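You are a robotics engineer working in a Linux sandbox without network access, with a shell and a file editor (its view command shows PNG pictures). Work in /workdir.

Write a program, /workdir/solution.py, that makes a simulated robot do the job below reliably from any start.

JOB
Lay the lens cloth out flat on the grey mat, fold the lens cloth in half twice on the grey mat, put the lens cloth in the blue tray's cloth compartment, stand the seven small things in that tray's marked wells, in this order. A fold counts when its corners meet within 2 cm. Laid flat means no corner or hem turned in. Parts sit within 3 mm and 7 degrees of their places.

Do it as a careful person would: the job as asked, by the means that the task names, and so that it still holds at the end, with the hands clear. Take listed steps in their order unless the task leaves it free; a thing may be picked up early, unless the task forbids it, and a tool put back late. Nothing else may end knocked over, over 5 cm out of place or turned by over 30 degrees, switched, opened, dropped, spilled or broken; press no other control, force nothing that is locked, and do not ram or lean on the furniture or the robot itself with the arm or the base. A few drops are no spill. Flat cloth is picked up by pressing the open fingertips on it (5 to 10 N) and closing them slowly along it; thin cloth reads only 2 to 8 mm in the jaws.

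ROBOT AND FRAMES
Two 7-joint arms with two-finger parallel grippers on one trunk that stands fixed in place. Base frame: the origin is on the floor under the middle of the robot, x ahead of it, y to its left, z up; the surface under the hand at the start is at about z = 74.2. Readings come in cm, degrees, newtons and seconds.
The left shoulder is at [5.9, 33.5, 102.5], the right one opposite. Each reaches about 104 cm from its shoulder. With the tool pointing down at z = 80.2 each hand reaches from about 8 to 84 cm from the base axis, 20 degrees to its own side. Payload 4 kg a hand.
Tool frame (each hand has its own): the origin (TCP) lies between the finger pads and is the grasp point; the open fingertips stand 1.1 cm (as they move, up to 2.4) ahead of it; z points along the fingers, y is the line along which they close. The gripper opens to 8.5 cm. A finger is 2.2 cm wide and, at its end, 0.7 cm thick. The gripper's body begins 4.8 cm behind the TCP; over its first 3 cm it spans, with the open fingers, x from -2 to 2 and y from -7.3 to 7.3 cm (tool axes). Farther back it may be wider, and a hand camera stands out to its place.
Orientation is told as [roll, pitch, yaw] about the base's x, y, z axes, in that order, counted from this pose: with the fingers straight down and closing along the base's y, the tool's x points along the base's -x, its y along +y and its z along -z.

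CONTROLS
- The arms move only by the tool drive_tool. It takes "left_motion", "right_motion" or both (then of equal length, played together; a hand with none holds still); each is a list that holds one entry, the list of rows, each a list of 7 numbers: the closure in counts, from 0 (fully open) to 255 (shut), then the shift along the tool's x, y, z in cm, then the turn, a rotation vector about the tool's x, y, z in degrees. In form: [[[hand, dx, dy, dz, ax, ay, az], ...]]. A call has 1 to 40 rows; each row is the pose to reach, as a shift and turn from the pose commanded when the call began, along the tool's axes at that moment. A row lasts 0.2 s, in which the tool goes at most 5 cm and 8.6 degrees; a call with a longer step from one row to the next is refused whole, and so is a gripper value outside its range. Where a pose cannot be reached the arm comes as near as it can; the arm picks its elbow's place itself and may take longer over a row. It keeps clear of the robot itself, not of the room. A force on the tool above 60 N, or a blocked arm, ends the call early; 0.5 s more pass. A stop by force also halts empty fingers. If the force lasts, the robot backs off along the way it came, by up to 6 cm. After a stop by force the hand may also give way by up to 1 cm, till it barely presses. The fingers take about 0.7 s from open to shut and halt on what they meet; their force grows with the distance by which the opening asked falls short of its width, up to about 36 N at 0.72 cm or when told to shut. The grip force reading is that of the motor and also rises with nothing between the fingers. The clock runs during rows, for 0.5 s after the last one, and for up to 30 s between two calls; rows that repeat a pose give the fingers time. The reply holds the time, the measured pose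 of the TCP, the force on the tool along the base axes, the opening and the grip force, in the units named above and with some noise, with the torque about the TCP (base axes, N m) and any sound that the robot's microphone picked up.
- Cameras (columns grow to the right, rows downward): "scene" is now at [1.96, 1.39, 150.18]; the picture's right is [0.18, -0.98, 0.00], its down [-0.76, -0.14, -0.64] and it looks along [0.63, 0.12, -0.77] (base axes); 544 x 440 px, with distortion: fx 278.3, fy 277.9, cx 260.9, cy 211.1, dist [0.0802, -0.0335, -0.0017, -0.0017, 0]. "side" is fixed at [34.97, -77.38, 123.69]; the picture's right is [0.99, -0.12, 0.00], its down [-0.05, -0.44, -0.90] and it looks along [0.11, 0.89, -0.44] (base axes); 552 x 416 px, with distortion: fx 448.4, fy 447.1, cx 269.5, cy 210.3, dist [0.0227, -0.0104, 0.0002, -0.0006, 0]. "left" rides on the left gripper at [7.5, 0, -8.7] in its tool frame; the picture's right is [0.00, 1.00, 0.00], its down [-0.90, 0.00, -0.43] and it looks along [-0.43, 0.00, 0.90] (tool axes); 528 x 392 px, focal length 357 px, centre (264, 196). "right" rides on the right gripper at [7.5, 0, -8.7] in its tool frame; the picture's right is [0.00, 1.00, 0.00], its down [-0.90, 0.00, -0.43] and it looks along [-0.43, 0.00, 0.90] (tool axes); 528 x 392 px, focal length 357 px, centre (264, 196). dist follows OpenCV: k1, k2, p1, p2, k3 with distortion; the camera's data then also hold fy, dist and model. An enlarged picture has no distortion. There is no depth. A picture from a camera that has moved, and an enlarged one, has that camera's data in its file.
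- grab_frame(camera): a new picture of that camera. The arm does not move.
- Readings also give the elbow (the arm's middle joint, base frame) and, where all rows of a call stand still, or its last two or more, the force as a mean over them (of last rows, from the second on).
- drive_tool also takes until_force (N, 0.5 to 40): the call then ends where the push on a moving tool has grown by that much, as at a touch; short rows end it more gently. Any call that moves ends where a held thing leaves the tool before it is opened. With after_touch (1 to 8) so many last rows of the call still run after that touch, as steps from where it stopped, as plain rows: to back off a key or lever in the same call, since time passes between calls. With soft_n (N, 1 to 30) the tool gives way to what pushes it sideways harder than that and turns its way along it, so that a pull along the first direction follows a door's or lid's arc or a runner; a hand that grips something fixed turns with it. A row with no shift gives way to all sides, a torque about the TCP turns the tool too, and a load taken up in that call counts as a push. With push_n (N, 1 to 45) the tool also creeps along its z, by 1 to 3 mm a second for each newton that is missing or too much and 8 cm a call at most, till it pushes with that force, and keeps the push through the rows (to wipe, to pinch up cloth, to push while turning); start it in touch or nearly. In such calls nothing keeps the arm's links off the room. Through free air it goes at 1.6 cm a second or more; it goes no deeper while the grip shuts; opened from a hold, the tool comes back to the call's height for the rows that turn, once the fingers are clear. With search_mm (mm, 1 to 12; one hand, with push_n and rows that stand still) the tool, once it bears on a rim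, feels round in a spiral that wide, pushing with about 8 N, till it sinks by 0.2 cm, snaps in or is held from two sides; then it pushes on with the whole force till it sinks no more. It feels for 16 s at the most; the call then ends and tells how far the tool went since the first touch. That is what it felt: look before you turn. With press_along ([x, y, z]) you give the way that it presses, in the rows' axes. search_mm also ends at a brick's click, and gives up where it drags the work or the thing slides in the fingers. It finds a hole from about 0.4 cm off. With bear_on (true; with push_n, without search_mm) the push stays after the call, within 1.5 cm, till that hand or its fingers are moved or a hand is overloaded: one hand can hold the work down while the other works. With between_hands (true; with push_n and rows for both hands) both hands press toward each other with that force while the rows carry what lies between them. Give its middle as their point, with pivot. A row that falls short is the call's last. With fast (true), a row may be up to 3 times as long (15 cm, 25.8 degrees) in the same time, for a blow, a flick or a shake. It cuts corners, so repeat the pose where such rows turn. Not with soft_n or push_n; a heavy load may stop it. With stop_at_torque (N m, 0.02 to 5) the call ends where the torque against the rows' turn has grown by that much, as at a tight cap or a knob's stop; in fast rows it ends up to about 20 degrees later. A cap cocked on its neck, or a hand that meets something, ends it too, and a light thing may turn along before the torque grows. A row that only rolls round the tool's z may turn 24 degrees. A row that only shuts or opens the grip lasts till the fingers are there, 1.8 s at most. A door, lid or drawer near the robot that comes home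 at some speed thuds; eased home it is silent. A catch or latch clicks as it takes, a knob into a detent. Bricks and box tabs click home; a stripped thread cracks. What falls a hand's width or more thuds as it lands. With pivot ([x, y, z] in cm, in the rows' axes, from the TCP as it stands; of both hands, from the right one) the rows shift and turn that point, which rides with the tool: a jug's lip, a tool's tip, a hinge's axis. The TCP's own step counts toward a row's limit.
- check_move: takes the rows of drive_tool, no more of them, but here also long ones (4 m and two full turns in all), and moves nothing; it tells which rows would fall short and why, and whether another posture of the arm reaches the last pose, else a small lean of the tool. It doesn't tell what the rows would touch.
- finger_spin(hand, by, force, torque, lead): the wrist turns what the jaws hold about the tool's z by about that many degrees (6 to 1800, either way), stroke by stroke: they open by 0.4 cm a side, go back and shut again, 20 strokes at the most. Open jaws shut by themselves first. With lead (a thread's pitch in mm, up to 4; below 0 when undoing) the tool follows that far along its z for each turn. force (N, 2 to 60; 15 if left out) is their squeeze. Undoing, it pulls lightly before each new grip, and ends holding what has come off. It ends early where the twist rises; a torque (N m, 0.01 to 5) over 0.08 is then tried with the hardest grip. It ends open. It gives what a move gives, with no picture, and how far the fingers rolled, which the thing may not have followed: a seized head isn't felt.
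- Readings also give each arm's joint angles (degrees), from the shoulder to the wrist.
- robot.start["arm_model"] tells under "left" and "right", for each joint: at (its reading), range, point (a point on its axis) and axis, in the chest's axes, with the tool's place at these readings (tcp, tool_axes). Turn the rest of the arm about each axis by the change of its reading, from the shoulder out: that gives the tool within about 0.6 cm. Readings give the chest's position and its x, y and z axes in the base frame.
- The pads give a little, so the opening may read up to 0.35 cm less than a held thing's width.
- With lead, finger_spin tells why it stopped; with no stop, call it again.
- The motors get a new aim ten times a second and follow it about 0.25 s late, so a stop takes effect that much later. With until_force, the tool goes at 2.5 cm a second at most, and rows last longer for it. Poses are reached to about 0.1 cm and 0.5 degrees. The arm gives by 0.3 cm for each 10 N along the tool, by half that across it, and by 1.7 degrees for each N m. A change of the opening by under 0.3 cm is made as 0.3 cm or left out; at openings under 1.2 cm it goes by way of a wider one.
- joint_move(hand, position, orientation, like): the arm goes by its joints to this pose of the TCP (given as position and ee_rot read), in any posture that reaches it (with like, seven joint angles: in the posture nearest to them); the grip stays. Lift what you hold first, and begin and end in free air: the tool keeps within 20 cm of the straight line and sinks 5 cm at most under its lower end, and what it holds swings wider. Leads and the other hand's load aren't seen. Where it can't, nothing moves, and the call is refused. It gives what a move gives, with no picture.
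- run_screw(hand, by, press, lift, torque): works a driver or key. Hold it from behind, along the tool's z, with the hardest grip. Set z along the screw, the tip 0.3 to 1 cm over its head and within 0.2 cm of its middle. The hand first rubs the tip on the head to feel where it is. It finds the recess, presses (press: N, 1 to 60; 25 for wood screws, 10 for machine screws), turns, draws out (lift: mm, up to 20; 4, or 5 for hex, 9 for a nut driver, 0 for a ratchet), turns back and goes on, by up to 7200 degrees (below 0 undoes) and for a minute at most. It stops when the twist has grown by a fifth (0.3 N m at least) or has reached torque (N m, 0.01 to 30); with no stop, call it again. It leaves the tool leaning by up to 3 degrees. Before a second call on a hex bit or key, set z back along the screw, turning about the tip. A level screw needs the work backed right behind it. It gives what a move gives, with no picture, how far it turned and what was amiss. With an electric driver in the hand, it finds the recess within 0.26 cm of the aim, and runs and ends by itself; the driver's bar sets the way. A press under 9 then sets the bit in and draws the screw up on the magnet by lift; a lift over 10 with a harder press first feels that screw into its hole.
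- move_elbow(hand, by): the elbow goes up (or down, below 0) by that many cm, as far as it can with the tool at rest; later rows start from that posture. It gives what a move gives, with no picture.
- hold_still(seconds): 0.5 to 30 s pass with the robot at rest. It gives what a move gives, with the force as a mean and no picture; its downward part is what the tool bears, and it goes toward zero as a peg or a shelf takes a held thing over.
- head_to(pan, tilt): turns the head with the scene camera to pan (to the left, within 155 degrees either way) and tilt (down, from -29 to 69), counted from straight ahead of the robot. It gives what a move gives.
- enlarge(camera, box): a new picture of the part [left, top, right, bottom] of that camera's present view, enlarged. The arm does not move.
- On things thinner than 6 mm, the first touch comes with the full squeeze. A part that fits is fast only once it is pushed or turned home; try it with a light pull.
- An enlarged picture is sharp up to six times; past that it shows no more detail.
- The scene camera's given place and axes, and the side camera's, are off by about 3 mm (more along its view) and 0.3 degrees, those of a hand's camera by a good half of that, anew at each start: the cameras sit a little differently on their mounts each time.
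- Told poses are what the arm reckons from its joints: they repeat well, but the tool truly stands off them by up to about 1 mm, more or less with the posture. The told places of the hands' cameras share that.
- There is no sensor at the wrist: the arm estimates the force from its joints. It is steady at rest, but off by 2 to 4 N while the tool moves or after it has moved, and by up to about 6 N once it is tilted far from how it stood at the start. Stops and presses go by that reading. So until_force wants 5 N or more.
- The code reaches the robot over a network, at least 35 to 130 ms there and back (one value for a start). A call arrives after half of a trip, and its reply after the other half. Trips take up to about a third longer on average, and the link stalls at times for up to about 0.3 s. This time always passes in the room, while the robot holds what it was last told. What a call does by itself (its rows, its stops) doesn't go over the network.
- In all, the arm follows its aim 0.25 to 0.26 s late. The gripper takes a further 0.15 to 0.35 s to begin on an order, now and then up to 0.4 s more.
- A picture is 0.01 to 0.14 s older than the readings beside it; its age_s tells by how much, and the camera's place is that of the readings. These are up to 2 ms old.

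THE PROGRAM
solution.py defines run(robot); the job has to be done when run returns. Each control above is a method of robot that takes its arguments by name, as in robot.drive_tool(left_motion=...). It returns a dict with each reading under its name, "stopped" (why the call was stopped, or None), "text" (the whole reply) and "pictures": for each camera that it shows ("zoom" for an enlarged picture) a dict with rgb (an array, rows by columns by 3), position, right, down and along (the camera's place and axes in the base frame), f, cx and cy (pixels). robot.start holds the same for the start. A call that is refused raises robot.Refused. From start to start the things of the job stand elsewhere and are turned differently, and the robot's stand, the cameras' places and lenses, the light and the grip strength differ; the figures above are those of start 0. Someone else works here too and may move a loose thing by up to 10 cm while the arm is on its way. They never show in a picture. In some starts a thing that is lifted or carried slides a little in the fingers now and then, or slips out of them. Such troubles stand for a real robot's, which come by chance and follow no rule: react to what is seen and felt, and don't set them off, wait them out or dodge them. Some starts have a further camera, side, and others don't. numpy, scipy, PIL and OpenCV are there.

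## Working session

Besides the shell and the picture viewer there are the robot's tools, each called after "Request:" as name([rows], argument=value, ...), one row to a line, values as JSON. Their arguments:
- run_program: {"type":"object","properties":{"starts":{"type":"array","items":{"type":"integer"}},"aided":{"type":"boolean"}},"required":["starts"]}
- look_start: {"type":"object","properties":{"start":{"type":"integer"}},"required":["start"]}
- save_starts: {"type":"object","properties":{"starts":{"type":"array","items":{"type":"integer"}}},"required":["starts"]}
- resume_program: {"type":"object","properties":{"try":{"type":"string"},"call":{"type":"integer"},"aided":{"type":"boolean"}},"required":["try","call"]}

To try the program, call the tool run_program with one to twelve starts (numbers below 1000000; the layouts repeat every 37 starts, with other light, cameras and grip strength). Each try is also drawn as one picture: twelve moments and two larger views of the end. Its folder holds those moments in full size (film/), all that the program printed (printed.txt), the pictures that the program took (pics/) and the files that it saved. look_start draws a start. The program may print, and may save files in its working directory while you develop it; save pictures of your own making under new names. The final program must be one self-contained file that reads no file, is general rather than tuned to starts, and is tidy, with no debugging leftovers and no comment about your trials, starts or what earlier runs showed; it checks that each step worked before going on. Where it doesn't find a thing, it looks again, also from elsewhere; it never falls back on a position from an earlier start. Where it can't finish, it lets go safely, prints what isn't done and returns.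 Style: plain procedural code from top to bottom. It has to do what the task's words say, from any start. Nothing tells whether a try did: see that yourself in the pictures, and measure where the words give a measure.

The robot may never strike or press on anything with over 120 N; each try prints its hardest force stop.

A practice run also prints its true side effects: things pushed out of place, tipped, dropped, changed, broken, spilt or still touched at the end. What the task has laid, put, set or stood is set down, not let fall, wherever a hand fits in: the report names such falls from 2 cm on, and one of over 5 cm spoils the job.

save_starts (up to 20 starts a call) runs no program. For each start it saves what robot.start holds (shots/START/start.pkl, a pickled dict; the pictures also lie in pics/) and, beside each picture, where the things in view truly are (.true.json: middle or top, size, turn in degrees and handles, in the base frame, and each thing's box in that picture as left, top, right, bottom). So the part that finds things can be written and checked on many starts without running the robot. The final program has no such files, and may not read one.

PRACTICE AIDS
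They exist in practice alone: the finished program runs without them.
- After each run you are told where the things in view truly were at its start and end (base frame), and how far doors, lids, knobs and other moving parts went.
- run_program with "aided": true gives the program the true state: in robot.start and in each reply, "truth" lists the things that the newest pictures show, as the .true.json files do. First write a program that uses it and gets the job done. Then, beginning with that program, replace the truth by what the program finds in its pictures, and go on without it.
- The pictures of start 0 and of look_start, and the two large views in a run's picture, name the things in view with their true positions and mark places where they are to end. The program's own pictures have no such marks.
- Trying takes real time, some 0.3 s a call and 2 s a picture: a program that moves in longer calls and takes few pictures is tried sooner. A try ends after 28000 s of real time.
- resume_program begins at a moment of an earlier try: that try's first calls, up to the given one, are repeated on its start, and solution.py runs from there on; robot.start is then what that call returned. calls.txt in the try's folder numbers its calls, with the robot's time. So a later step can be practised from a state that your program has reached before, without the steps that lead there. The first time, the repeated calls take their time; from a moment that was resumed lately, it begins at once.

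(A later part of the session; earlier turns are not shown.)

```bash
cd /workdir; cat dev/cloth.py
```

```text
# ---------------------------------------------------------------- the cloth: seeing it

def cloth_in(pic, grid):
    """The cloth from above: a mask, its points, its outline and its share of the open size; None if unseen."""
    mask = ndimage.binary_fill_holes(largest(sample(pic, pinkness(pic), grid) > 0.5))
    if mask.sum() * CELL ** 2 < 30:
        return None
    edge, points = contour_of(mask)[:, 0], grid[mask][:, :2]
    inner = ndimage.binary_erosion(mask, iterations=2).astype(np.float32)
    light = np.log(sample(pic, pic["tone"].sum(-1), grid) + 0.02)
    light = cv2.GaussianBlur(light * inner, (0, 0), 1.5) / (cv2.GaussianBlur(inner, (0, 0), 1.5) + 1e-6)
    relief = 100 * np.maximum(np.hypot(*np.gradient(light)) / CELL * inner - 0.05, 0)
    return dict(pic=pic, mask=mask, grid=grid, points=points, outline=grid[edge[:, 1], edge[:, 0], :2],
                relief=relief[mask], middle=points.mean(0), share=len(points) * CELL ** 2 / CLOTH_SIDE ** 2)


def contour_of(mask):
    return max(cv2.findContours(mask.astype(np.uint8), cv2.RETR_EXTERNAL, cv2.CHAIN_APPROX_NONE)[0], key=len)


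def see_cloth():
    """Clears the view and looks for the cloth from the head."""
    park()
    grid = level_grid(on_bench(5, 0), 65, MAT_TOP, 0.5)
    for aim in ((0, 8), (0, 40), (0, -30), (30, 0)):
        turn_head(on_bench(*aim))
        mask = largest(sample(S["scene"], pinkness(S["scene"]), grid) > 0.5)
        if mask.sum() > 200:
            low, high = grid[mask].min(0) - 3, grid[mask].max(0) + 3
            pic = zoom("scene", S["scene"], [vec(x, y, MAT_TOP) for x in (low[0], high[0]) for y in (low[1], high[1])])
            return cloth_in(pic, level_grid((low + high) / 2, max(high - low) / 2 + 1, MAT_TOP + 0.2, CELL))
    return None


def cloth_tips(cloth):
    """Tips of the outline: their place, the direction into the cloth, their angle and how creased they look."""
    outline, points, tips = cloth["outline"], cloth["points"], []
    near = [points[np.linalg.norm(points - p, axis=1) < 4.5] for p in outline]
    angles = np.array([len(n) for n in near]) * CELL ** 2 / (math.pi * 4.5 ** 2) * 360
    for k in np.argsort(angles):
        if angles[k] < 140 and all(norm(outline[k] - t["p"]) > 6 for t in tips):
            creased = cloth["relief"][np.linalg.norm(points - outline[k], axis=1) < 8].mean()
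            tips.append(dict(p=outline[k], inward=unit(near[k].mean(0) - outline[k]), angle=angles[k], creased=creased))
    return tips


def frame_round(cloth):
    """The corners of the least rectangle round the cloth, keyed by their signs along the bench's x and y."""
    corners = cv2.boxPoints(cv2.minAreaRect(cloth["outline"].astype(np.float32))).astype(float)
    local = from_bench(corners)
    local -= local.mean(0)
    first = np.argmax(local.sum(1))
    order = np.argsort([(heading(q) - heading(local[first]) + 1) % 360 for q in local])
    return dict(zip(((1, 1), (-1, 1), (-1, -1), (1, -1)), corners[order]))


def corner_gaps(cloth):
    """How far the outline stays from each corner of its frame; a corner that is sharp is granted a little."""
    frame, gaps = frame_round(cloth), {}
    for (x, y), corner in frame.items():
        apart = np.linalg.norm(cloth["outline"] - corner, axis=1)
        near = cloth["outline"][apart < apart.min() + 6] @ np.c_[unit(corner - frame[-x, y]), unit(corner - frame[x, -y])]
        gaps[x, y] = max(apart.min() - 0.35 * (near.max(0).sum() - near.sum(1).max() < 1.35), 0)
    return gaps


def frame_size(cloth):
    c = frame_round(cloth)
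    return vec(norm(c[1, 1] - c[-1, 1]), norm(c[1, 1] - c[1, -1]))


def side_middle(frame, side):
    return np.mean([c for k, c in frame.items() if np.dot(k, side) > 0], axis=0)


def side_flaws(cloth, side):
    """How creased the cloth looks along one side, and how much is missing at that side's corners."""
    frame = frame_round(cloth)
    middle = side_middle(frame, side)
    strip = (middle - cloth["points"]) @ unit(middle - cloth["middle"]) < 6
    return cloth["relief"][strip].mean() + sum(gap for k, gap in corner_gaps(cloth).items() if np.dot(k, side) > 0)


def is_flat(cloth):
    return cloth["share"] > 0.945 and min(frame_size(cloth)) > 29.1 and max(corner_gaps(cloth).values()) < 1.3


# ---------------------------------------------------------------- the cloth: handling it

def press_height(opening, lean):
    """The TCP's height when the fingertips rest on the cloth."""
    a = math.radians(norm(lean))
    return MAT_TOP + 0.13 + tip_ahead(opening) * math.cos(a) + 1.0 * math.sin(a)


def corner_pose(spot, lean, opening):
    """The TCP's place when the lower corners of the leaning fingertips touch the cloth at spot."""
    a = math.radians(norm(lean))
    return vec(spot + (1.05 * math.cos(a) - tip_ahead(opening) * math.sin(a)) * unit(lean), press_height(opening, lean))


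def plan_pinch(hand, xy, closing, partner=None, turn=0.0, aside=0.0):
    """A pose to pinch at xy, closing near the given heading, with the wrist tilted aside from the partner hand."""
    p, plans = vec(xy, 76.5), []
    for off in (0, 15, -15, 30, -30, 45, -45, 60, -60, 75, -75, 90):
        for flip in (0, 180):
            yaw = wrist_yaw(hand, p, closing + off - 90 + flip)
            wanted = aside and aside * toward(yaw) @ unit(partner - xy)
            leans = [a * toward(yaw) for a in sorted(range(-40, 41, 2), key=lambda a: abs(a - wanted))]
            lean = next((a for a in leans if not overreach(hand, p + 2 * UP, a)), None)
            if lean is None or abs(swing(hand, p, yaw)) > WRIST_SWING:
                continue
            cost = abs(off) + 1.5 * norm(lean - wanted * toward(yaw)) + aside + max(abs(swing(hand, p, yaw + turn)) - 135, 0)
            cost += 200 * max(1 - gripper_gap(p, tool_axes(yaw, lean), PINCH_OPENING, obstacles()), 0)
            cost += 100 * max(-21.3 - from_bench(xy)[0], 0)
            if partner is not None and toward(yaw) @ unit(partner - xy) < -0.3:
                cost += 30 + 10 * max(27 - norm(partner - xy), 0)
            plans.append(dict(xy=xy, yaw=yaw, lean=lean, cost=cost))
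    return min(plans, key=lambda plan: plan["cost"], default=dict(cost=1e4))


def hover(plans, opening):
    """Brings the hands from above to just over their planned places."""
    move({h: [dict(p=vec(pos(h)[:2], max(pos(h)[2], 92))),
              dict(p=vec(plan["xy"], 92), yaw=plan["yaw"], lean=plan["lean"], opening=opening)]
          for h, plan in plans.items()})
    move({h: [dict(p=vec(plan["xy"], 78.5), lean=plan["lean"])] for h, plan in plans.items()}, rest=1)


def pinch(plans, opening=PINCH_OPENING):
    """Presses the open fingertips on the cloth, shuts them and lifts a little; tells which hands hold it."""
    hover(plans, opening)
    move({h: [dict(p=vec(plan["xy"], press_height(opening, plan["lean"]) + 0.1), step=1)] for h, plan in plans.items()})
    play({h: [(pos(h), axes(h), g) for g in (opening,) * 4 + (0,)] for h in plans}, push_n=8)
    move({h: [dict(p=pos(h) + 3 * UP, step=1.5)] for h in plans}, rest=2)
    return holding(plans)


def holding(hands):
    return [h for h in hands if width(h) > 0.06]


def let_go(hands):
    """Lowers the hands to the mat, opens them and lifts them clear."""
    move({h: [dict(p=vec(pos(h)[:2], 77.5), step=2)] for h in hands})
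    move({h: [dict(opening=4)] for h in hands}, rest=3)
    move({h: [dict(p=pos(h) + 10 * UP, step=3)] for h in hands})


def easy_yaw(hand, p, yaw):
    """The nearest yaw that the wrist can keep at p."""
    turned = swing(hand, p, yaw)
    return yaw - turned + np.clip(turned, -WRIST_SWING, WRIST_SWING)


def lay(ends, way, path):
    """Lays the hanging cloth down along way; path holds (distance short of each hand's end, height) pairs."""
    def stop(h, back, z):
        p = vec(ends[h] - back * way, z)
        return dict(p=p, step=2.5, lean=(0, 0), yaw=easy_yaw(h, p, attitude(h)[0]))

    move({h: [stop(h, *path[0])] for h in ends}, rest=3)
    move({h: [stop(h, *point) for point in path[1:]] for h in ends})
    let_go(ends)


def lay_with_one(hand):
    """Lifts the cloth right off the bench with one hand and draws it out slantwise over the mat."""
    here = from_bench(pos(hand))
    stops = [vec(on_bench(here[0] + 2, here[1] - 4 * np.sign(here[1])), 88), vec(on_bench(0.7 * here[0], 0), 106)]
    go(hand, *[dict(p=p, step=3, lean=(0, 0), yaw=easy_yaw(hand, p, attitude(hand)[0])) for p in stops])
    way = toward(S["yaw"] + 50)
    lay({hand: S["mat"] + 17 * way}, way, ((42, 118), (40, 110), (31, 99), (19, 88), (8, 80), (0, 77.5)))
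    return -way


def lay_with_two(plans, turn, way, end):
    """Lifts the cloth by two pinches, swings them square to the bench, stretches it and lays it down."""
    middle, line = (pos("left") + pos("right"))[:2] / 2, (pos("left") - pos("right"))[:2]
    span, across = norm(line) - 1, toward(S["yaw"] + 90)
    routes = {h: [] for h in HANDS}
    for t in np.linspace(0, 1, 6):
        for h in HANDS:
            xy = middle + t * (S["mat"] - middle) + SIDE[h] * span / 2 * toward(heading(line) + t * turn)
            p = vec(xy, 97 + 11 * min(2 * t, 1))
            routes[h].append(dict(p=p, step=3, lean=(0, 0), yaw=easy_yaw(h, p, plans[h]["yaw"] + t * turn)))
    move(routes, rest=2)
    if len(holding(HANDS)) == 2:
        move({h: [dict(p=vec(S["mat"] + SIDE[h] * min(span + 12, 35) / 2 * across, 108), step=0.5)] for h in HANDS},
             until_force=5)
        span = norm(pos("left") - pos("right")) - 0.6
    ends = {h: on_bench(way * end, SIDE[h] * min(span, 32) / 2) for h in HANDS}
    lay(ends, way * toward(S["yaw"]), ((38, 105), (36, 100), (27, 92), (16, 84), (7, 79), (0, 77.5)))
    return -way * toward(S["yaw"])


def plan_press(hand, xy, partner, shift):
    """A pose to press shut fingertips on the cloth at xy and to draw them along by shift."""
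    places = [vec(xy, 76.7), vec(xy + shift, 76.7)]

    def cost(yaw):
        gap = min(gripper_gap(p, tool_axes(yaw, lean_to_reach(hand, p)), 0, obstacles()) for p in places)
        turned = max(abs(swing(hand, p, yaw)) for p in places)
        return abs(wrap(yaw - heading(partner - xy))) + 200 * max(1 - gap, 0) + 9 * max(turned - 150, 0)

    yaw = min((wrist_yaw(hand, places[0], heading(partner - xy) + off) for off in range(-90, 91, 30)), key=cost)
    lean = max((lean_to_reach(hand, p + 2 * UP) for p in places), key=norm)
    return dict(xy=xy - 2.4 * np.radians(lean), yaw=yaw, lean=lean, shift=shift, cost=cost(yaw) + 2 * norm(lean))


def drag(spots, shifts):
    """Presses both hands' shut fingertips on the cloth and draws it along the mat."""
    options = [{h: plan_press(h, spots[k], spots[1 - k], shifts[k]) for k, h in enumerate(pair)}
               for pair in (HANDS, HANDS[::-1])]
    plans = min(options, key=lambda plans: sum(p["cost"] for p in plans.values()) + 30 * max(21 - arms_apart(plans), 0))
    hover(plans, 0)
    for h in HANDS:
        go(h, dict(p=pos(h) - 4 * UP, step=0.5), until_force=5)
    move({h: [dict(p=pos(h) - 0.1 * UP), dict(p=pos(h) + vec(plan["shift"], -0.1), step=1)] for h, plan in plans.items()})
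    move({h: [dict(p=pos(h) + 10 * UP)] for h in HANDS})


def stroke(hand, xy, shift, z):
    """Draws the shut fingertips from xy by shift, at the height z."""
    plan = plan_press(hand, xy, xy + toward(bearing(hand, xy) - 90 * SIDE[hand]), shift)
    p = vec(plan["xy"], z + np.abs(tool_axes(plan["yaw"], plan["lean"])[2]) @ (1.0, 0.65, tip_ahead(0)))
    end = p + vec(shift, 0)
    rise(hand, 88)
    go(hand, dict(p=vec(p[:2], 88), yaw=plan["yaw"], lean=plan["lean"], opening=0), dict(p=p + 2 * UP, step=3), rest=1)
    go(hand, dict(p=p + 0.6 * UP, step=1), dict(p=p, step=0.3), dict(p=p), dict(p=end, step=0.6), dict(p=end),
       dict(p=end + 2 * UP, step=1), dict(p=vec(end[:2], 88)))


def ears_of(cloth):
    """The corners that are turned in: where each belongs, the way there from the outline, and how creased it looks."""
    frame, gaps, ears = frame_round(cloth), corner_gaps(cloth), {}
    short = np.maximum(CLOTH_SIDE - 0.5 - frame_size(cloth), 0)
    worst = [max((1, -1), key=lambda sign: side_flaws(cloth, sign * axis)) for axis in np.eye(2)]
    for (x, y), corner in frame.items():
        more = short * (vec(x, y) == worst) @ np.array([unit(corner - frame[-x, y]), unit(corner - frame[x, -y])])
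        gap = corner + more - cloth["outline"][np.argmin(np.linalg.norm(cloth["outline"] - corner, axis=1))]
        creased = cloth["relief"][np.linalg.norm(cloth["points"] - corner, axis=1) < gaps[x, y] + norm(gap) + 2].mean()
        if (gaps[x, y] >= 1.3 or norm(more) > 1.5) and norm(gap) < 8:
            ears[x, y] = dict(corner=corner + more, gap=gap, creased=creased)
    return ears


def brush_out(cloth, corner, gap):
    """Holds the cloth down with one hand while the other brushes out what lies folded on top at a corner."""
    way = unit(unit(gap) + 0.5 * unit(corner - cloth["middle"]))
    start = spot_inside(cloth, corner - 2 * gap - 2 * way, 1.5)
    end = on_bench(*np.clip(from_bench(corner - 0.5 * unit(corner - cloth["middle"])), (-20, -18.5), (22, 17.5)))
    drag([start, spot_inside(cloth, start - 22 * way, 2)], [end - start, vec(0, 0)])


def drag_side(cloth, side, least):
    """Draws one side (a sign along the bench's x or y) outward to its place on the mat, and by least at any rate."""
    frame = frame_round(cloth)
    keys = [k for k in frame if np.dot(k, side) > 0]
    spots = [spot_inside(cloth, frame[k], 1.2) for k in keys]
    out = np.mean([from_bench(frame[k]) @ side for k in keys])
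    reach = min(max(CLOTH_SIDE / 2, out + least), MAT_HALF + (2 if side[0] else 0.5))
    goals = [on_bench(*(reach * vec(side) + (CLOTH_SIDE / 2 + 0.2) * (vec(k) - side))) for k in keys]
    shifts = [goal - frame[k] for k, goal in zip(keys, goals)]
    line = unit(spots[0] - spots[1])
    sideways = (shifts[0] + shifts[1]) / 2 @ line
    drag(spots, [s - (sideways - np.clip(sideways, -0.3 * least, 0.3 * least)) * line for s in shifts])


def spot_inside(cloth, corner, margin):
    """The point nearest to corner that lies that far inside the outline, and not at the table's edge."""
    inner = cloth["grid"][ndimage.distance_transform_edt(cloth["mask"]) * CELL > margin][:, :2]
    return inner[np.argmin(np.linalg.norm(inner - corner, axis=1) + 99 * (from_bench(inner)[:, 0] < -20.5))]


# ---------------------------------------------------------------- the cloth: laying it out flat

def times_held(held, xy):
    """In how many rounds on end the part of the cloth at xy was pinched; held lists places and counts."""
    return max([times for place, times in held if norm(place - xy) < 9], default=0)


def plan_two(cloth, trailing, attempt, held):
    """The best two tips to take, one of them on the side that trailed: the ends of a hem if one shows."""
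    pairs, options = list(itertools.permutations(cloth_tips(cloth), 2)), []
    last = (cloth["outline"] @ trailing).max()
    widest = max(pairs, key=lambda pair: norm(pair[0]["p"] - pair[1]["p"]), default=())
    diagonal = [t["p"] for t in widest if norm(widest[0]["p"] - widest[1]["p"]) > 34]
    for a, b in pairs:
        line = a["p"] - b["p"]
        length, turn = norm(line), wrap(S["yaw"] + 90 - heading(line))
        behind = sorted(last - t["p"] @ trailing for t in (a, b))
        if length < 20 or abs(turn) > 105 or behind[0] > (5 if cloth["share"] < 0.6 else 40):
            continue
        body = left_of(unit(line)) * np.sign((cloth["middle"] - a["p"]) @ left_of(line))
        hem = ((cloth["outline"] - a["p"]) @ body).min() > (-5 if diagonal else -3.3) and length < 33.5
        grips = {}
        for h, tip in (("left", a), ("right", b)):
            xy = tip["p"] + (3.1, 3.7, 2.7)[attempt % 3] * tip["inward"]
            closing = heading(body) + (0, 0, 90)[attempt % 3] + (0 if hem else 45)
            apex = all(norm(tip["p"] - p) > 9 for p in diagonal) if diagonal else last - tip["p"] @ trailing < 5
            if hem and apex and (0.36 if diagonal else 0.42) < cloth["share"] < 0.58 and tip["angle"] > 68 and length > 23.5:
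                xy, closing = xy + 5 * tip["inward"], heading(tip["inward"]) + 90
            elif hem and cloth["share"] > 0.6 and (length < 27.5 or tip["creased"] > 4):
                xy = xy + 2 * body
            grips[h] = (xy, closing)
        for aside in (0, 20):
            plans = {h: plan_pinch(h, *grips[h], grips[OTHER[h]][0], turn, aside) for h in HANDS}
            cost = sum(plan["cost"] for plan in plans.values()) / 8
            if cost < 30 and arms_apart(plans) > 16.5 and norm(grips["left"][0] - grips["right"][0]) > 14:
                cost += sum(t["angle"] / 25 + min(t["creased"], 12) / 2 for t in (a, b)) + abs(turn) / 20
                cost += sum(6 * max(times_held(held, t["p"]) - 1, 0) for t in (a, b))
                cost += behind[0] / 2 + behind[1] / 4 + (1.5 * abs(length - 30) - 25 if hem else abs(length - 33))
                way = -1 if hem and toward(heading(body) + turn) @ toward(S["yaw"]) > 0 else 1
                end = 17 if hem else np.clip(60 - norm(S["mat"]), 4, 12)
                options.append(dict(plans=plans, turn=turn, way=way, end=end, cost=cost))
                break
    return min(options, key=lambda option: option["cost"], default=None)


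def plan_one(cloth, pull, attempt):
    """A hand and a pinch near the end of the cloth that lies farthest along pull."""
    options = []
    for tip in cloth_tips(cloth):
        for inset in (3.2, 4.5, 6.5):
            xy = tip["p"] + (inset + attempt % 3 * 0.6) * tip["inward"]
            for h in S["hands"]:
                plan = plan_pinch(h, xy, heading(tip["inward"]) + (45, -45, 90)[attempt % 3])
                cost = plan["cost"] / 8 + inset - (tip["p"] - cloth["middle"]) @ pull + tip["angle"] / 20
                options.append((cost + norm(xy - SHOULDER[h][:2]) / 10, h, plan))
    return min(options, key=lambda option: option[0])[1:]


def is_in_place(cloth):
    frame = frame_round(cloth)
    turn = wrap(heading(frame[1, 1] - frame[-1, 1]) - S["yaw"])
    return abs(turn) < 6 and abs(from_bench(np.array(list(frame.values())))).max() < MAT_HALF - 0.8


def best_drag(cloth, tried, ahead):
    """The side to draw outward, and how far: away from what is tucked in, or to bring a flat cloth into place."""
    short, off, options = CLOTH_SIDE - 0.3 - frame_size(cloth), from_bench(cloth["middle"]), []
    for side in ((1, 0), (-1, 0), (0, 1), (0, -1)):
        missing, flaws = max(np.abs(side) @ short, 0), side_flaws(cloth, -vec(side))
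        if is_flat(cloth):
            options.append((-off @ side, side, 1.0))
        elif side not in tried and (missing > 0.5 or max(corner_gaps(cloth).values()) > 1.3 and flaws > 2.5):
            if missing < 2 or flaws > 2.5 or side[0] * ahead > 0 or side[1]:
                options.append((2 * missing + min(flaws, 6) / 2 + 2 * side[0] * ahead, side, 2 * missing + 3))
    return max(options)[1:] if options else None


def smooth_out(cloth, trailing):
    """Brushes out the corners of a nearly open cloth, and draws it along, which rolls out what is tucked under it."""
    tried, brushed, ahead = [], {}, trailing @ toward(S["yaw"])
    for _ in range(13):
        if is_flat(cloth) and is_in_place(cloth):
            break
        before, pull = cloth["share"], best_drag(cloth, tried, ahead)
        ears = {k: ear for k, ear in ears_of(cloth).items() if norm(ear["gap"]) < brushed.get(k, 9) - 0.5
                and (not pull or not ahead and ear["creased"] > 1.7 and min(frame_size(cloth)) > 28.5)}
        if ears:
            worst = max(ears, key=lambda k: ears[k]["creased"])
            brushed[worst] = norm(ears[worst]["gap"])
            brush_out(cloth, ears[worst]["corner"], ears[worst]["gap"])
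        elif pull:
            drag_side(cloth, vec(pull[0]), pull[1])
            tried, ahead = tried + [pull[0]], ahead * (not pull[0][0])
        else:
            break
        cloth = see_cloth()
        if cloth is None or cloth["share"] < 0.68:
            break
        if cloth["share"] > before + 0.015:
            tried = tried[-1:]
    return cloth


def lay_flat():
    """Works the cloth open until it lies flat and square on the mat; gives its last view, or None."""
    best, attempt, missed, held, trailing = 0.0, 0, False, [], toward(S["yaw"] + 155)
    for turn in range(24):
        cloth = see_cloth()
        if cloth and cloth["share"] > 0.68 and max(frame_size(cloth)) < 33 and not missed:
            cloth = smooth_out(cloth, trailing)
        if cloth is None or is_flat(cloth) and is_in_place(cloth):
            return cloth
        attempt, best = (0, cloth["share"]) if cloth["share"] > best + 0.02 else (attempt + 1, best)
        aside = from_bench(cloth["middle"])[1]
        two = abs(aside) < 15 and (turn or cloth["share"] > 0.33) and plan_two(cloth, trailing, attempt, held)
        pull = unit(S["mat"] - cloth["middle"]) if aside > 15 else toward(S["yaw"] + 135) if aside < -15 else trailing
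        plans = two["plans"] if two else dict([plan_one(cloth, pull, attempt)])
        missed = len(pinch(plans)) < len(plans)
        if missed:
            let_go(plans)
        else:
            trailing = lay_with_two(plans, two["turn"], two["way"], two["end"]) if two else lay_with_one(*plans)
        held = [(pos(h)[:2], times_held(held, plan["xy"]) + 1) for h, plan in plans.items()]
    return None
```

```bash
cd /workdir; cat dev/fold.py
```

```text
# ---------------------------------------------------------------- the cloth: folding it

FOLD_OPENING = 6.6
SCOOP_OPENING = 4.5
LAYER = 0.075


def outline_beyond(cloth, spot, out):
    """The outline's outermost point on the line through spot along out."""
    near = cloth["outline"][abs((cloth["outline"] - spot) @ left_of(out)) < 1.2]
    return spot + ((near - spot) @ out).max() * out


def edge_of(cloth, side):
    """The middle of one side of the outline (a sign along the bench's x or y), and the way out of it."""
    frame = frame_round(cloth)
    out = unit(side_middle(frame, vec(side)) - side_middle(frame, -vec(side)))
    tips = [cloth["outline"][np.argmax(cloth["outline"] @ (out + sign * left_of(out)))] for sign in (1, -1)]
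    return outline_beyond(cloth, np.mean(tips, axis=0), out), out


def has_size(cloth, deep, wide):
    """Whether the cloth fills a rectangle of about that size along the bench's x and y."""
    if cloth is None:
        return False
    more = frame_size(cloth) - (deep, wide)
    return -1.6 < more.min() and more.max() < 2.4 and cloth["share"] * CLOTH_SIDE ** 2 > 0.88 * deep * wide


def draw_off(hands):
    """Opens the hands a little and draws them out of the cloth along their fingers."""
    move({h: [dict(opening=3.0)] for h in hands}, rest=3)
    move({h: [dict(p=pos(h) - 5 * axes(h)[:, 2], step=1.5), dict(p=pos(h) - 5 * axes(h)[:, 2] + 8 * UP)] for h in hands})


def fold_once(cloth):
    """Lifts the cloth by the middles of its side hems and lays it down doubled, with its hems toward the robot."""
    edges = {h: edge_of(cloth, (0, SIDE[h])) for h in HANDS}
    spots = {h: edge - 1.5 * out for h, (edge, out) in edges.items()}
    across, way = unit(spots["left"] - spots["right"]), toward(S["yaw"])
    plans = {h: plan_pinch(h, spots[h], heading(across) + 90, spots[OTHER[h]]) for h in HANDS}
    if len(pinch(plans, FOLD_OPENING)) < 2:
        return let_go(HANDS)
    move({h: [dict(p=vec(spots[h], 92), lean=(0, 0), step=2)] for h in HANDS})
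    move({h: [dict(p=pos(h) + vec(2.5 * SIDE[h] * across, 0), step=0.4)] for h in HANDS}, until_force=5)
    half = norm(pos("left") - pos("right")) / 2 - 0.2
    x, y = np.clip(51 - S["mat"][0], -2.0, 12), np.clip(-S["mat"][1] / 4, -1.0, 2.5)

    def stop(h, back, z, tilt):
        p = vec(on_bench(x - back, y + SIDE[h] * half), z)
        return dict(p=p, step=2.2, lean=-tilt * way, yaw=easy_yaw(h, p, attitude(h)[0]))

    move({h: [stop(h, 20, 92, 0)] for h in HANDS}, rest=3)
    move({h: [stop(h, *point) for point in ((19, 89.5, 5), (13, 85.5, 12), (7, 81.5, 20), (3, 78.7, 25), (0, 77.4, 25))]
          for h in HANDS})
    draw_off(HANDS)


def edge_marks(light, inside, slope):
    """From 0 to 1: how plainly the edge of a layer shows, running slantwise to the side of slope."""
    def rate(blur, order):
        return ndimage.gaussian_filter(light, blur, order=(order, 0))

    plainness = 0
    for raw, degrees in itertools.product((rate(1.2, 2), rate(1.2, 1) - rate(4, 1)), range(20, 71, 10)):
        end = np.round(12 * toward(slope * degrees)).astype(int)
        line = cv2.line(np.zeros((25, 25)), (12 - end).tolist(), (12 + end).tolist(), 1)
        along = cv2.filter2D(raw, -1, line)
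        plainness = np.maximum(plainness, along / (np.median(abs(along[inside])) + 1e-9))
    return np.clip(plainness / 6 - 0.9, 0, 1)


def read_corner(pic, corner, inward):
    """The top layer's corner, where the two innermost edges meet, and the tips of the outline; None if unseen."""
    depth, across = np.meshgrid(np.arange(-4, 7, 0.04), np.arange(-6, 6, 0.04), indexing="ij")
    grid = corner + depth[..., None] * vec(inward, 0) + across[..., None] * vec(left_of(inward), 0)
    pink = sample(pic, pinkness(pic), grid, np.nan)
    cloth, unseen = ndimage.binary_fill_holes(largest(pink > 0.5)), np.isnan(pink)
    if cloth.sum() < 5000:
        return None
    light = np.log(sample(pic, pic["tone"].sum(-1), grid) + 0.02)
    light = light[tuple(ndimage.distance_transform_edt(unseen, return_distances=False, return_indices=True))]
    border, totals = cloth & ~ndimage.binary_erosion(cloth | unseen, iterations=3, border_value=1), []
    for slope in (-1, 1):
        marks = np.maximum(edge_marks(light, ndimage.binary_erosion(cloth, iterations=5), slope) * cloth, border)
        deeper = ndimage.maximum_filter1d(np.roll(marks, -7, 0) * (depth < 6.5), 100, axis=0, origin=-50, mode="constant")
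        total = (marks - 0.8 * deeper - (~cloth & ~unseen))[:, ::2][:, ::-slope]
        for k in range(1, total.shape[1]):
            total[:, k] += 0.96 * ndimage.maximum_filter1d(np.roll(total[:, k - 1], -1), 4, origin=-2, mode="constant")
        totals.append(total[:, ::-slope])
    score = np.minimum(*totals) + 0.3 * sum(totals)
    top = grid[:, ::2][np.unravel_index(score.argmax(), score.shape)][:2] - 0.15 * inward
    bends, rim = cv2.approxPolyDP(contour_of(cloth), 3, True)[:, 0], ndimage.binary_dilation(unseen, iterations=4)
    tips = [grid[b[1], b[0], :2] for a, b, c in zip(np.roll(bends, 1, 0), bends, np.roll(bends, -1, 0))
            if wrap(heading(b - a) - heading(c - b)) > 50 and unit(unit(b - a) + unit(b - c))[1] < -0.6 and not rim[b[1], b[0]]]
    return top, tips or [grid[cloth][depth[cloth].argmin(), :2]]


def look_down(hand, eye, way):
    """A picture from the hand's camera as it stands over eye and looks down and along way."""
    yaw = easy_yaw(hand, eye, wrist_yaw(hand, eye + 7.5 * way, heading(way)))
    p = vec(eye + 7.5 * toward(yaw), 88)
    rise(hand, 88)
    go(hand, dict(p=p, yaw=easy_yaw(hand, p, yaw), lean=(0, 0), opening=FULL_OPENING), rest=2)
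    return photo(hand)


def see_corner(hand, corner, inward):
    """Looks into a corner of the folded cloth from outside."""
    pic = look_down(hand, corner[:2] - 12 * inward, inward)
    return read_corner(zoom(hand, pic, level_grid(corner[:2] + 2.5 * inward, 4.5, corner[2], 9)), corner, inward)


def outermost(cloth, way):
    return cloth["outline"][np.argmax(cloth["outline"] @ way)]


def square_up(cloth):
    """Strokes the upper half's corners onto the lower one's; gives the places of both pairs if they meet."""
    todo, pairs, gaps, stroked = list(HANDS), {}, {}, {h: [9.0] for h in HANDS}
    while todo:
        hand = todo.pop(0)
        inward = toward(S["yaw"] - 45 * SIDE[hand])
        seen = see_corner(hand, vec(outermost(cloth, -inward), MAT_TOP + 0.25), inward)
        if not seen:
            return None
        top, lower = seen[0], max(seen[1], key=lambda tip: norm(tip - seen[0]))
        pairs[hand], gaps[hand] = (top + lower) / 2, norm(lower - top)
        if 0.5 + 0.25 * len(stroked[hand]) < gaps[hand] < stroked[hand][-1] - 0.2:
            stroke(hand, top + 3 * inward, min(gaps[hand], 2.5) * unit(lower - top), MAT_TOP + 0.02)
            stroked[hand].append(gaps[hand] if len(stroked[hand]) < 3 else 0)
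            todo = [hand, OTHER[hand]]
    return pairs if max(gaps.values()) < 1.5 else None


def scoop(hand, edge, inward, layers, sweep):
    """Pins the cloth with one finger while the other sweeps its edge up against it, so that all layers are held."""
    def tilt(gap):
        return (math.degrees(LAYER * layers / (max(gap, 1.5) + 0.7)) + 0.5) * inward

    xy = edge + (SCOOP_OPENING / 2 - 0.5) * inward
    yaw = min((wrist_yaw(hand, xy, heading(inward) + quarter) for quarter in (90, -90)),
              key=lambda yaw: max(abs(swing(hand, xy + shift, yaw)) for shift in sweep))
    hover({hand: dict(xy=xy, yaw=yaw, lean=tilt(SCOOP_OPENING))}, SCOOP_OPENING)
    go(hand, dict(p=vec(xy, MAT_TOP + LAYER * layers + 0.15 + tip_ahead(SCOOP_OPENING)), step=1))
    gaps = vec([SCOOP_OPENING] * 4, np.linspace(SCOOP_OPENING, 1.5, 9), 1.5, 0.5, 0.5)
    play({hand: [(pos(hand) + vec((SCOOP_OPENING - g) / 2 * inward - 2.4 * np.radians(tilt(g) - tilt(SCOOP_OPENING)), 0),
                  tool_axes(yaw, tilt(g)), g * (g > 1)) for g in gaps]}, push_n=8)
    return pos(hand)[:2] + 2.4 * axes(hand)[:2, 2]


def held_at(tips, height, lean, step=2.0):
    """The waypoint that brings the shut fingertips to that height over the mat at tips."""
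    return dict(p=vec(tips, MAT_TOP + height) - 2.4 * tool_axes(0, lean)[:, 2], lean=lean, step=step)


def fold_again(cloth, pairs):
    """Lifts the doubled cloth by its hems and its fold, left of the middle, and lays it down in four toward the tray."""
    ahead = left_of(unit(pairs["right"] - pairs["left"]))
    left = left_of(ahead)
    line = np.mean([outline_beyond(cloth, pairs[h] + 4 * ahead, SIDE[h] * left) for h in HANDS], axis=0) + 2.7 * left
    hem, crease = outline_beyond(cloth, line, -ahead), outline_beyond(cloth, line, ahead)
    end = (-4 - (line - S["mat"]) @ left) * left
    sweep = (end + 18 * left, end)
    far = min(HANDS, key=lambda h: round(max(overreach(h, vec(crease - 3 * ahead + shift, z), -22 * ahead)
                                             for shift, z in zip(sweep, (93.5, 77.5)))))
    near = OTHER[far]
    leans, tips = {near: 25 * ahead, far: -22 * ahead}, {near: scoop(near, hem, ahead, 2, sweep)}
    go(near, held_at(tips[near], 1.2, 33 * ahead), rest=1)
    tips[far] = scoop(far, crease, -ahead, 2, sweep)

    def carry(*stops, **options):
        move({h: [held_at(tips[h] + shift, height, leans[h] + roll * left) for shift, height, roll in stops] for h in HANDS},
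             **options)

    carry((0, 5, 0), (0, 17, 0), (sweep[0], 17, 0), rest=3)
    report("hung")
    if len(holding(HANDS)) < 2:
        return let_go(HANDS)
    end = end + 0.5 * ahead
    carry((sweep[0] - 1.8 * left, 13.5, 0), (end + 7.5 * left, 7.7, 8), (end + 3 * left, 3.4, 10), (end, 1.3, 10))
    draw_off(HANDS)


def align_corners(cloth, floor, tolerance):
    """Strokes the four corners together where the folds say that they belong; tells whether they meet."""
    ahead, left = toward(S["yaw"]), toward(S["yaw"] + 90)
    hand, inward = "right", unit(ahead - left)
    pic = look_down(hand, cloth["middle"] + 13 * inward, -inward)
    cloth = cloth_in(pic, level_grid(cloth["middle"], 14, floor + 0.3, CELL))
    if cloth is None or not 0.17 < cloth["share"] < 0.32:
        return False
    corner, goal = outermost(cloth, -inward), None
    crease, fold = outline_beyond(cloth, corner - 2.5 * left, ahead), outline_beyond(cloth, corner + 3 * ahead, -left)
    for strokes in range(5):
        seen = see_corner(hand, vec(corner, floor + 0.35), inward)
        if not seen:
            return False
        top, tips = seen
        if goal is None:
            goal = np.mean(tips, axis=0)
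            goal = goal + max((crease - goal) @ ahead - 14.9, 0) * ahead - max((goal - fold) @ left - 14.8, 0) * left
        spread = max(norm(a - b) for a, b in itertools.combinations([top, goal, *tips], 2))
        report("goal", goal, spread)
        if spread < 1.25 or spread > 4.5 or strokes == 4:
            break
        stray = max([top, *tips], key=lambda tip: norm(tip - goal))
        if norm(stray - top) < 0.5:
            stroke(hand, top + 2.5 * inward, goal - top + 0.2 * unit(goal - top), floor + 0.16)
        else:
            stroke(hand, stray + 0.6 * inward, goal - stray + 0.4 * unit(goal - stray), floor - 0.03)
    return spread < tolerance


def carry_to_tray(cloth):
    """Takes the folded cloth by its last fold, trails it over the tray's wall and lays it in the compartment."""
    hand, (edge, out), way = "right", edge_of(cloth, (0, -1)), toward(S["tray"][2] - 90)
    goal = in_tray(*COMPARTMENT) - left_of(way)
    tips = scoop(hand, outline_beyond(cloth, edge - 1.5 * left_of(out), out), -out, 4, (0, goal - cloth["middle"]))
    yaw = attitude(hand)[0] + wrap(heading(way) - heading(out))
    go(hand, held_at(tips + 2 * out, 3.5, -10 * out), rest=1)
    if not holding([hand]):
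        return let_go([hand])
    path = ((-15, 6.5, 10), (-7, 6.5, 10), (-1, 4, 10), (3, 1.5, 7), (4.2, 0.55, 5))
    go(hand, *[dict(held_at(goal + s * way, height, -lean * way, 1.5), yaw=yaw) for s, height, lean in path], turn=5)
    play({hand: [(pos(hand) + vec(g / 2 * way, 0), axes(hand), g) for g in (1.5, 2.5, 3.5, 4.5, 4.5, 4.5, 4.5)]})
    go(hand, dict(p=pos(hand) + 4 * UP, step=1.5), dict(p=pos(hand) + 12 * UP))
```

```bash
cd /workdir; cat dev/fold_071.py
```

```text
# ---------------------------------------------------------------- the cloth: folding it

FOLD_OPENING = 6.6


def outline_beyond(cloth, spot, out):
    """The outline's outermost point on the line through spot along out."""
    near = cloth["outline"][abs((cloth["outline"] - spot) @ left_of(out)) < 1.2]
    return spot + ((near - spot) @ out).max() * out


def edge_of(cloth, side):
    """The middle of one side of the outline (a sign along the bench's x or y), and the way out of it."""
    frame = frame_round(cloth)
    out = unit(side_middle(frame, vec(side)) - side_middle(frame, -vec(side)))
    tips = [cloth["outline"][np.argmax(cloth["outline"] @ (out + sign * left_of(out)))] for sign in (1, -1)]
    return outline_beyond(cloth, np.mean(tips, axis=0), out), out


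def has_size(cloth, deep, wide):
    """Whether the cloth fills a rectangle of about that size along the bench's x and y."""
    if cloth is None:
        return False
    more = frame_size(cloth) - (deep, wide)
    return -1.6 < more.min() and more.max() < 2.4 and cloth["share"] * CLOTH_SIDE ** 2 > 0.88 * deep * wide


def lay_doubled(ends, way, leans, tilt):
    """Lays the cloth that hangs doubled from both hands down along way, the fold last, and lets it go."""
    def stop(h, back, z, share):
        p = vec(ends[h] - back * way, z)
        return dict(p=p, step=2.2, lean=leans[h] - share * tilt * way, yaw=easy_yaw(h, p, attitude(h)[0]))

    move({h: [stop(h, 20, 92, 0)] for h in HANDS}, rest=3)
    move({h: [stop(h, *point) for point in ((19, 89.5, 0.2), (13, 85.5, 0.5), (7, 81.5, 0.8), (3, 78.7, 1), (0, 77.4, 1))]
          for h in HANDS})
    move({h: [dict(opening=3.0)] for h in HANDS}, rest=3)
    move({h: [dict(p=pos(h) - 5 * axes(h)[:, 2], step=1.5), dict(p=pos(h) - 5 * axes(h)[:, 2] + 8 * UP)] for h in HANDS})


def fold_once(cloth):
    """Lifts the cloth by the middles of its side hems and lays it down doubled, with its hems toward the robot."""
    edges = {h: edge_of(cloth, (0, SIDE[h])) for h in HANDS}
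    spots = {h: edge - 1.5 * out for h, (edge, out) in edges.items()}
    across = unit(spots["left"] - spots["right"])
    plans = {h: plan_pinch(h, spots[h], heading(across) + 90, spots[OTHER[h]]) for h in HANDS}
    if len(pinch(plans, FOLD_OPENING)) < 2:
        return let_go(HANDS)
    move({h: [dict(p=vec(spots[h], 92), lean=(0, 0), step=2)] for h in HANDS})
    move({h: [dict(p=pos(h) + vec(2.5 * SIDE[h] * across, 0), step=0.4)] for h in HANDS}, until_force=5)
    half = norm(pos("left") - pos("right")) / 2 - 0.2
    x, y = np.clip(51 - S["mat"][0], -2.0, 12), np.clip(-S["mat"][1] / 4, -1.0, 2.5)
    lay_doubled({h: on_bench(x, y + SIDE[h] * half) for h in HANDS}, toward(S["yaw"]), {h: vec(0, 0) for h in HANDS}, 25)


def edge_marks(light, inside, slope):
    """From 0 to 1: how plainly the edge of a layer shows, running slantwise to the side of slope."""
    def rate(blur, order):
        return ndimage.gaussian_filter(light, blur, order=(order, 0))

    plainness = 0
    for raw, degrees in itertools.product((rate(1.2, 2), rate(1.2, 1) - rate(4, 1)), range(20, 71, 10)):
        end = np.round(12 * toward(slope * degrees)).astype(int)
        line = cv2.line(np.zeros((25, 25)), (12 - end).tolist(), (12 + end).tolist(), 1)
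        along = cv2.filter2D(raw, -1, line)
        plainness = np.maximum(plainness, along / (np.median(abs(along[inside])) + 1e-9))
    return np.clip(plainness / 6 - 0.9, 0, 1)


def read_corner(pic, corner, inward):
    """The top layer's corner, where the two innermost edges meet, and the tips of the outline; None if unseen."""
    depth, across = np.meshgrid(np.arange(-4, 7, 0.04), np.arange(-6, 6, 0.04), indexing="ij")
    grid = corner + depth[..., None] * vec(inward, 0) + across[..., None] * vec(left_of(inward), 0)
    pink = sample(pic, pinkness(pic), grid, np.nan)
    cloth, unseen = ndimage.binary_fill_holes(largest(pink > 0.5)), np.isnan(pink)
    if cloth.sum() < 5000:
        return None
    light = np.log(sample(pic, pic["tone"].sum(-1), grid) + 0.02)
    light = light[tuple(ndimage.distance_transform_edt(unseen, return_distances=False, return_indices=True))]
    border, totals = cloth & ~ndimage.binary_erosion(cloth | unseen, iterations=3, border_value=1), []
    for slope in (-1, 1):
        marks = np.maximum(edge_marks(light, ndimage.binary_erosion(cloth, iterations=5), slope) * cloth, border)
        deeper = ndimage.maximum_filter1d(np.roll(marks, -7, 0) * (depth < 6.5), 100, axis=0, origin=-50, mode="constant")
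        total = (marks - 0.8 * deeper - (~cloth & ~unseen))[:, ::2][:, ::-slope]
        for k in range(1, total.shape[1]):
            total[:, k] += 0.96 * ndimage.maximum_filter1d(np.roll(total[:, k - 1], -1), 4, origin=-2, mode="constant")
        totals.append(total[:, ::-slope])
    score = np.minimum(*totals) + 0.3 * sum(totals)
    top = grid[:, ::2][np.unravel_index(score.argmax(), score.shape)][:2] - 0.15 * inward
    bends, rim = cv2.approxPolyDP(contour_of(cloth), 3, True)[:, 0], ndimage.binary_dilation(unseen, iterations=4)
    tips = [grid[b[1], b[0], :2] for a, b, c in zip(np.roll(bends, 1, 0), bends, np.roll(bends, -1, 0))
            if wrap(heading(b - a) - heading(c - b)) > 50 and unit(unit(b - a) + unit(b - c))[1] < -0.6 and not rim[b[1], b[0]]]
    return (top, tips) if tips else None


def look_down(hand, eye, way):
    """A picture from the hand's camera as it stands over eye and looks down and along way."""
    yaw = easy_yaw(hand, eye, wrist_yaw(hand, eye + 7.5 * way, heading(way)))
    p = vec(eye + 7.5 * toward(yaw), 88)
    rise(hand, 88)
    go(hand, dict(p=p, yaw=easy_yaw(hand, p, yaw), lean=(0, 0), opening=FULL_OPENING), rest=2)
    return photo(hand)


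def see_corner(hand, corner, inward):
    """Looks into a corner of the folded cloth from outside."""
    pic = look_down(hand, corner[:2] - 12 * inward, inward)
    return read_corner(zoom(hand, pic, level_grid(corner[:2] + 2.5 * inward, 4.5, corner[2], 9)), corner, inward)


def outermost(cloth, way):
    return cloth["outline"][np.argmax(cloth["outline"] @ way)]


def square_up(cloth):
    """Strokes the upper half's corners onto the lower one's; gives the places of both pairs if they meet."""
    todo, pairs, gaps, strokes = list(HANDS), {}, {}, 0
    while todo:
        hand = todo.pop(0)
        inward = toward(S["yaw"] - 45 * SIDE[hand])
        seen = see_corner(hand, vec(outermost(cloth, -inward), MAT_TOP + 0.25), inward)
        if not seen:
            return None
        top, lower = seen[0], max(seen[1], key=lambda tip: norm(tip - seen[0]))
        pairs[hand], gaps[hand] = (top + lower) / 2, norm(lower - top)
        if gaps[hand] > 0.7 + 0.15 * strokes and strokes < 4:
            stroke([hand], top + 3 * inward, lower - top, MAT_TOP + 0.02)
            todo, strokes = [hand, OTHER[hand]], strokes + 1
    return pairs if max(gaps.values()) < 1.6 else None


def edge_plan(hand, spot, inward, pitch):
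    """The pose that sets the outer corners of both fingertips on spot, leaning inward by as much of pitch as is in reach."""
    def plan(degrees):
        a = math.radians(degrees)
        p = vec(spot + (1.05 * math.cos(a) - tip_ahead(FOLD_OPENING) * math.sin(a)) * inward, press_height(FOLD_OPENING, degrees))
        return dict(p=p, xy=p[:2], yaw=wrist_yaw(hand, p, heading(inward)), lean=degrees * inward, pitch=degrees)

    return min(map(plan, range(-4, 31)), key=lambda q: abs(q["pitch"] - pitch) + 9 * abs(overreach(hand, q["p"], q["lean"])))


def stand_over(hand, plan, height):
    go(hand, dict(p=plan["p"] + height * UP, yaw=plan["yaw"], lean=plan["lean"], step=2), rest=1)


def darkest_line(dark):
    """Per column, the row of the smooth line that gathers most of dark; and how far it stands out from other lines."""
    ahead, behind = dark.copy(), dark.copy()
    for k in range(1, dark.shape[1]):
        ahead[:, k] += ndimage.maximum_filter1d(ahead[:, k - 1], 7)
        behind[:, -1 - k] += ndimage.maximum_filter1d(behind[:, -k], 7)
    through = ahead + behind - dark
    return through.argmax(0), (through.max() / dark.shape[1]) / (1.5 * np.median(abs(dark)))


def see_hems(hand, hem, inward):
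    """Looks into the doubled cloth's open side; gives, for both fingertips, the outline's place and the upper hem's depth."""
    along, depth = np.arange(-6, 6, 0.05) + 0.025, np.arange(-2.5, 2.5, 0.03)
    line = np.c_[hem + along[:, None] * left_of(inward), np.full(len(along), MAT_TOP + 0.15)]
    pic = zoom(hand, photo(hand), [line[[0, -1]] + vec(d * inward, 0) for d in (-2, 4)])
    outline = depth[np.argmax(sample(pic, pinkness(pic), line + depth[:, None, None] * vec(inward, 0)) > 0.5, axis=0)]
    line += ndimage.gaussian_filter1d(outline, 5, mode="nearest")[:, None] * vec(inward, 0)
    light = np.log(sample(pic, pic["tone"].sum(-1), line + (depth[:, None, None] + 2.65) * vec(inward, 0)) + 0.02)
    dark = ndimage.gaussian_filter1d(light.reshape(len(depth), -1, 10).mean(-1), 1.3, axis=0, order=2, mode="nearest")
    rows, strength = darkest_line(dark[4:110])
    return line[[47, 192], :2], (depth[rows[[4, 19]] + 4] + 2.65) * (strength > 2.2)


def bare_lower_hem(hand, hem, inward):
    """Rakes the upper hem's middle back till the lower one shows by a strip; gives the pose to pinch both, or None."""
    for _ in range(6):
        stand_over(hand, edge_plan(hand, hem + 1.5 * inward, inward, 22), 5)
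        ends, margins = see_hems(hand, hem, inward)
        hem, inward = ends.mean(0), left_of(unit(ends[0] - ends[1]))
        pitch = max(edge_plan(hand, hem, inward, 22)["pitch"], 10)
        bare = 0.32 / math.tan(math.radians(pitch))
        if margins.min() > bare + 0.15 and margins.mean() < bare + 1.0:
            upper = ends + margins[:, None] * inward
            return edge_plan(hand, upper.mean(0) - bare * inward, left_of(unit(upper[0] - upper[1])), pitch)
        shift = bare + 0.65 - margins.min() if margins.min() <= bare + 0.15 else bare + 0.3 - margins.mean()
        rake = edge_plan(hand, hem + (margins.max() + 1.0) * inward, inward, 0)
        stand_over(hand, rake, 1.2)
        slide(hand, rake["p"] - 0.1 * UP, shift * inward, 0.5)
    return None


def press_and_shut(plans):
    move({h: [dict(p=plan["p"] + 1.5 * UP, yaw=plan["yaw"], lean=plan["lean"], step=2), dict(p=plan["p"] + 0.15 * UP, step=1)]
          for h, plan in plans.items()}, rest=1)
    play({h: [(pos(h), axes(h), g) for g in (FOLD_OPENING,) * 4 + (0,)] for h in plans}, push_n=8)
    move({h: [dict(p=pos(h) + 0.3 * UP, step=1)] for h in plans})


def strain(plans):
    """How awkward it is for the hands to lift the doubled cloth by these pinches and to lay it down."""
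    cost = 0.0
    for (hand, plan), (y, z) in itertools.product(plans.items(), ((0, 0), (15, 15), (-5, 0))):
        p = plan["p"] + vec(y * toward(S["yaw"] + 90), z)
        cost += abs(overreach(hand, p, plan["lean"])) + max(abs(swing(hand, p, plan["yaw"])) - WRIST_SWING, 0) / 3
    return cost - sum(plan["pitch"] for plan in plans.values()) + 3 * max(19 - arms_apart(plans), 0)


def fold_again(cloth, pairs):
    """Lifts the doubled cloth by the middles of its hems and of its fold and lays it down in four, toward the tray."""
    middle, inward = (pairs["left"] + pairs["right"]) / 2, left_of(unit(pairs["right"] - pairs["left"]))
    hem, crease = outline_beyond(cloth, middle, -inward), outline_beyond(cloth, middle, inward) - 0.6 * inward
    options = {h: {h: edge_plan(h, hem, inward, 22), OTHER[h]: edge_plan(OTHER[h], crease, -inward, 18)} for h in HANDS}
    near = min(HANDS[::-1], key=lambda h: round(strain(options[h])))
    far, plans = OTHER[near], options[near]
    hover({near: plans[near]}, FOLD_OPENING)
    plans[near] = bare_lower_hem(near, hem, inward)
    if plans[near] is None:
        return
    plans[far]["p"][2] += 0.1
    hover({far: plans[far]}, FOLD_OPENING)
    press_and_shut(plans)
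    spots, leans = {h: pos(h)[:2] for h in HANDS}, {h: plans[h]["lean"] for h in HANDS}
    move({h: [dict(p=vec(spots[h], 81), lean=leans[h], step=1.2)] for h in HANDS}, rest=1)
    if len(holding(HANDS)) < 2:
        return let_go(HANDS)
    turn, middle = wrap(S["yaw"] - heading(spots[far] - spots[near])), (spots[far] + spots[near]) / 2
    spin, way = turned(turn)[:2, :2], toward(S["yaw"] - 90)
    spots, leans = {h: middle + spin @ (spots[h] - middle) for h in HANDS}, {h: spin @ leans[h] for h in HANDS}
    move({h: [dict(p=vec(spots[h], 92), yaw=attitude(h)[0] + turn, lean=leans[h], step=2)] for h in HANDS})
    lay_doubled({h: spots[h] + (5 - (middle - S["mat"]) @ way) * way for h in HANDS}, way, leans, 15)


def align_corners(cloth, floor, tolerance):
    """Strokes the four corners together where the folds say that they belong; tells whether they meet."""
    ahead, left = toward(S["yaw"]), toward(S["yaw"] + 90)
    hand, inward = "right", unit(ahead - left)
    pic = look_down(hand, cloth["middle"] + 13 * inward, -inward)
    cloth = cloth_in(pic, level_grid(cloth["middle"], 14, floor + 0.3, CELL))
    if cloth is None or not 0.17 < cloth["share"] < 0.32:
        return False
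    corner, goal = outermost(cloth, -inward), None
    crease, fold = outline_beyond(cloth, corner - 2.5 * left, ahead), outline_beyond(cloth, corner + 3 * ahead, -left)
    for strokes in range(5):
        seen = see_corner(hand, vec(corner, floor + 0.35), inward)
        if not seen:
            return False
        top, tips = seen
        if goal is None:
            goal = np.mean(tips, axis=0)
            goal = goal + max((crease - goal) @ ahead - 14.9, 0) * ahead - max((goal - fold) @ left - 14.8, 0) * left
        spread = max(norm(a - b) for a, b in itertools.combinations([top, goal, *tips], 2))
        report(top, tips, goal, spread)
        if spread < 1.25 or spread > 4.5 or strokes == 4:
            break
        stray = max([top, *tips], key=lambda tip: norm(tip - goal))
        if norm(stray - top) < 0.5:
            stroke([hand], top + 2.5 * inward, goal - top + 0.2 * unit(goal - top), floor + 0.16)
        else:
            stroke([hand], stray + 0.6 * inward, goal - stray + 0.4 * unit(goal - stray), floor - 0.03)
    return spread < tolerance


def scoop(hand, edge, inward):
    """Pins the folded cloth with one finger while the other sweeps its last fold up against it: all layers are held."""
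    opening = 6.8
    xy = edge + (opening / 2 - 0.7) * inward
    yaw = min((wrist_yaw(hand, xy, heading(inward) + quarter) for quarter in (90, -90)), key=lambda y: abs(swing(hand, xy, y)))
    hover({hand: dict(xy=xy, yaw=yaw, lean=4 * inward)}, opening)
    go(hand, dict(p=vec(xy, MAT_TOP + 0.4 + tip_ahead(opening)), step=1))
    gaps = vec([opening] * 3, np.linspace(opening, 1.5, 11), [1.5] * 3)
    play({hand: [(pos(hand) + vec((opening - g) / 2 * inward, 0), axes(hand), g * (k < 14)) for k, g in enumerate(gaps)]},
         push_n=8)


def carry_to_tray(cloth):
    """Takes the folded cloth by its last fold, trails it over the tray's wall and lays it in the compartment."""
    hand, (edge, out), way = "right", edge_of(cloth, (0, -1)), toward(S["tray"][2] - 90)
    scoop(hand, edge - 2.2 * left_of(out), -out)
    yaw = attitude(hand)[0] + wrap(heading(way) - heading(out))
    go(hand, dict(p=vec(pos(hand)[:2] + 2 * out, 80), lean=-10 * out, step=1.5), rest=1)
    if not holding([hand]):
        return let_go([hand])
    goal = in_tray(*COMPARTMENT) - 1.4 * left_of(way)
    path = ((-15, 83, 10), (-7, 83, 10), (-1, 81, 10), (3.8, 78.8, 15))
    go(hand, *[dict(p=vec(goal + s * way, z), yaw=yaw, lean=-lean * way, step=1.5) for s, z, lean in path], turn=5)
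    go(hand, dict(opening=4), rest=3)
    go(hand, dict(p=pos(hand) - 4 * axes(hand)[:, 2], step=1.5), dict(p=pos(hand) + 10 * UP))
```

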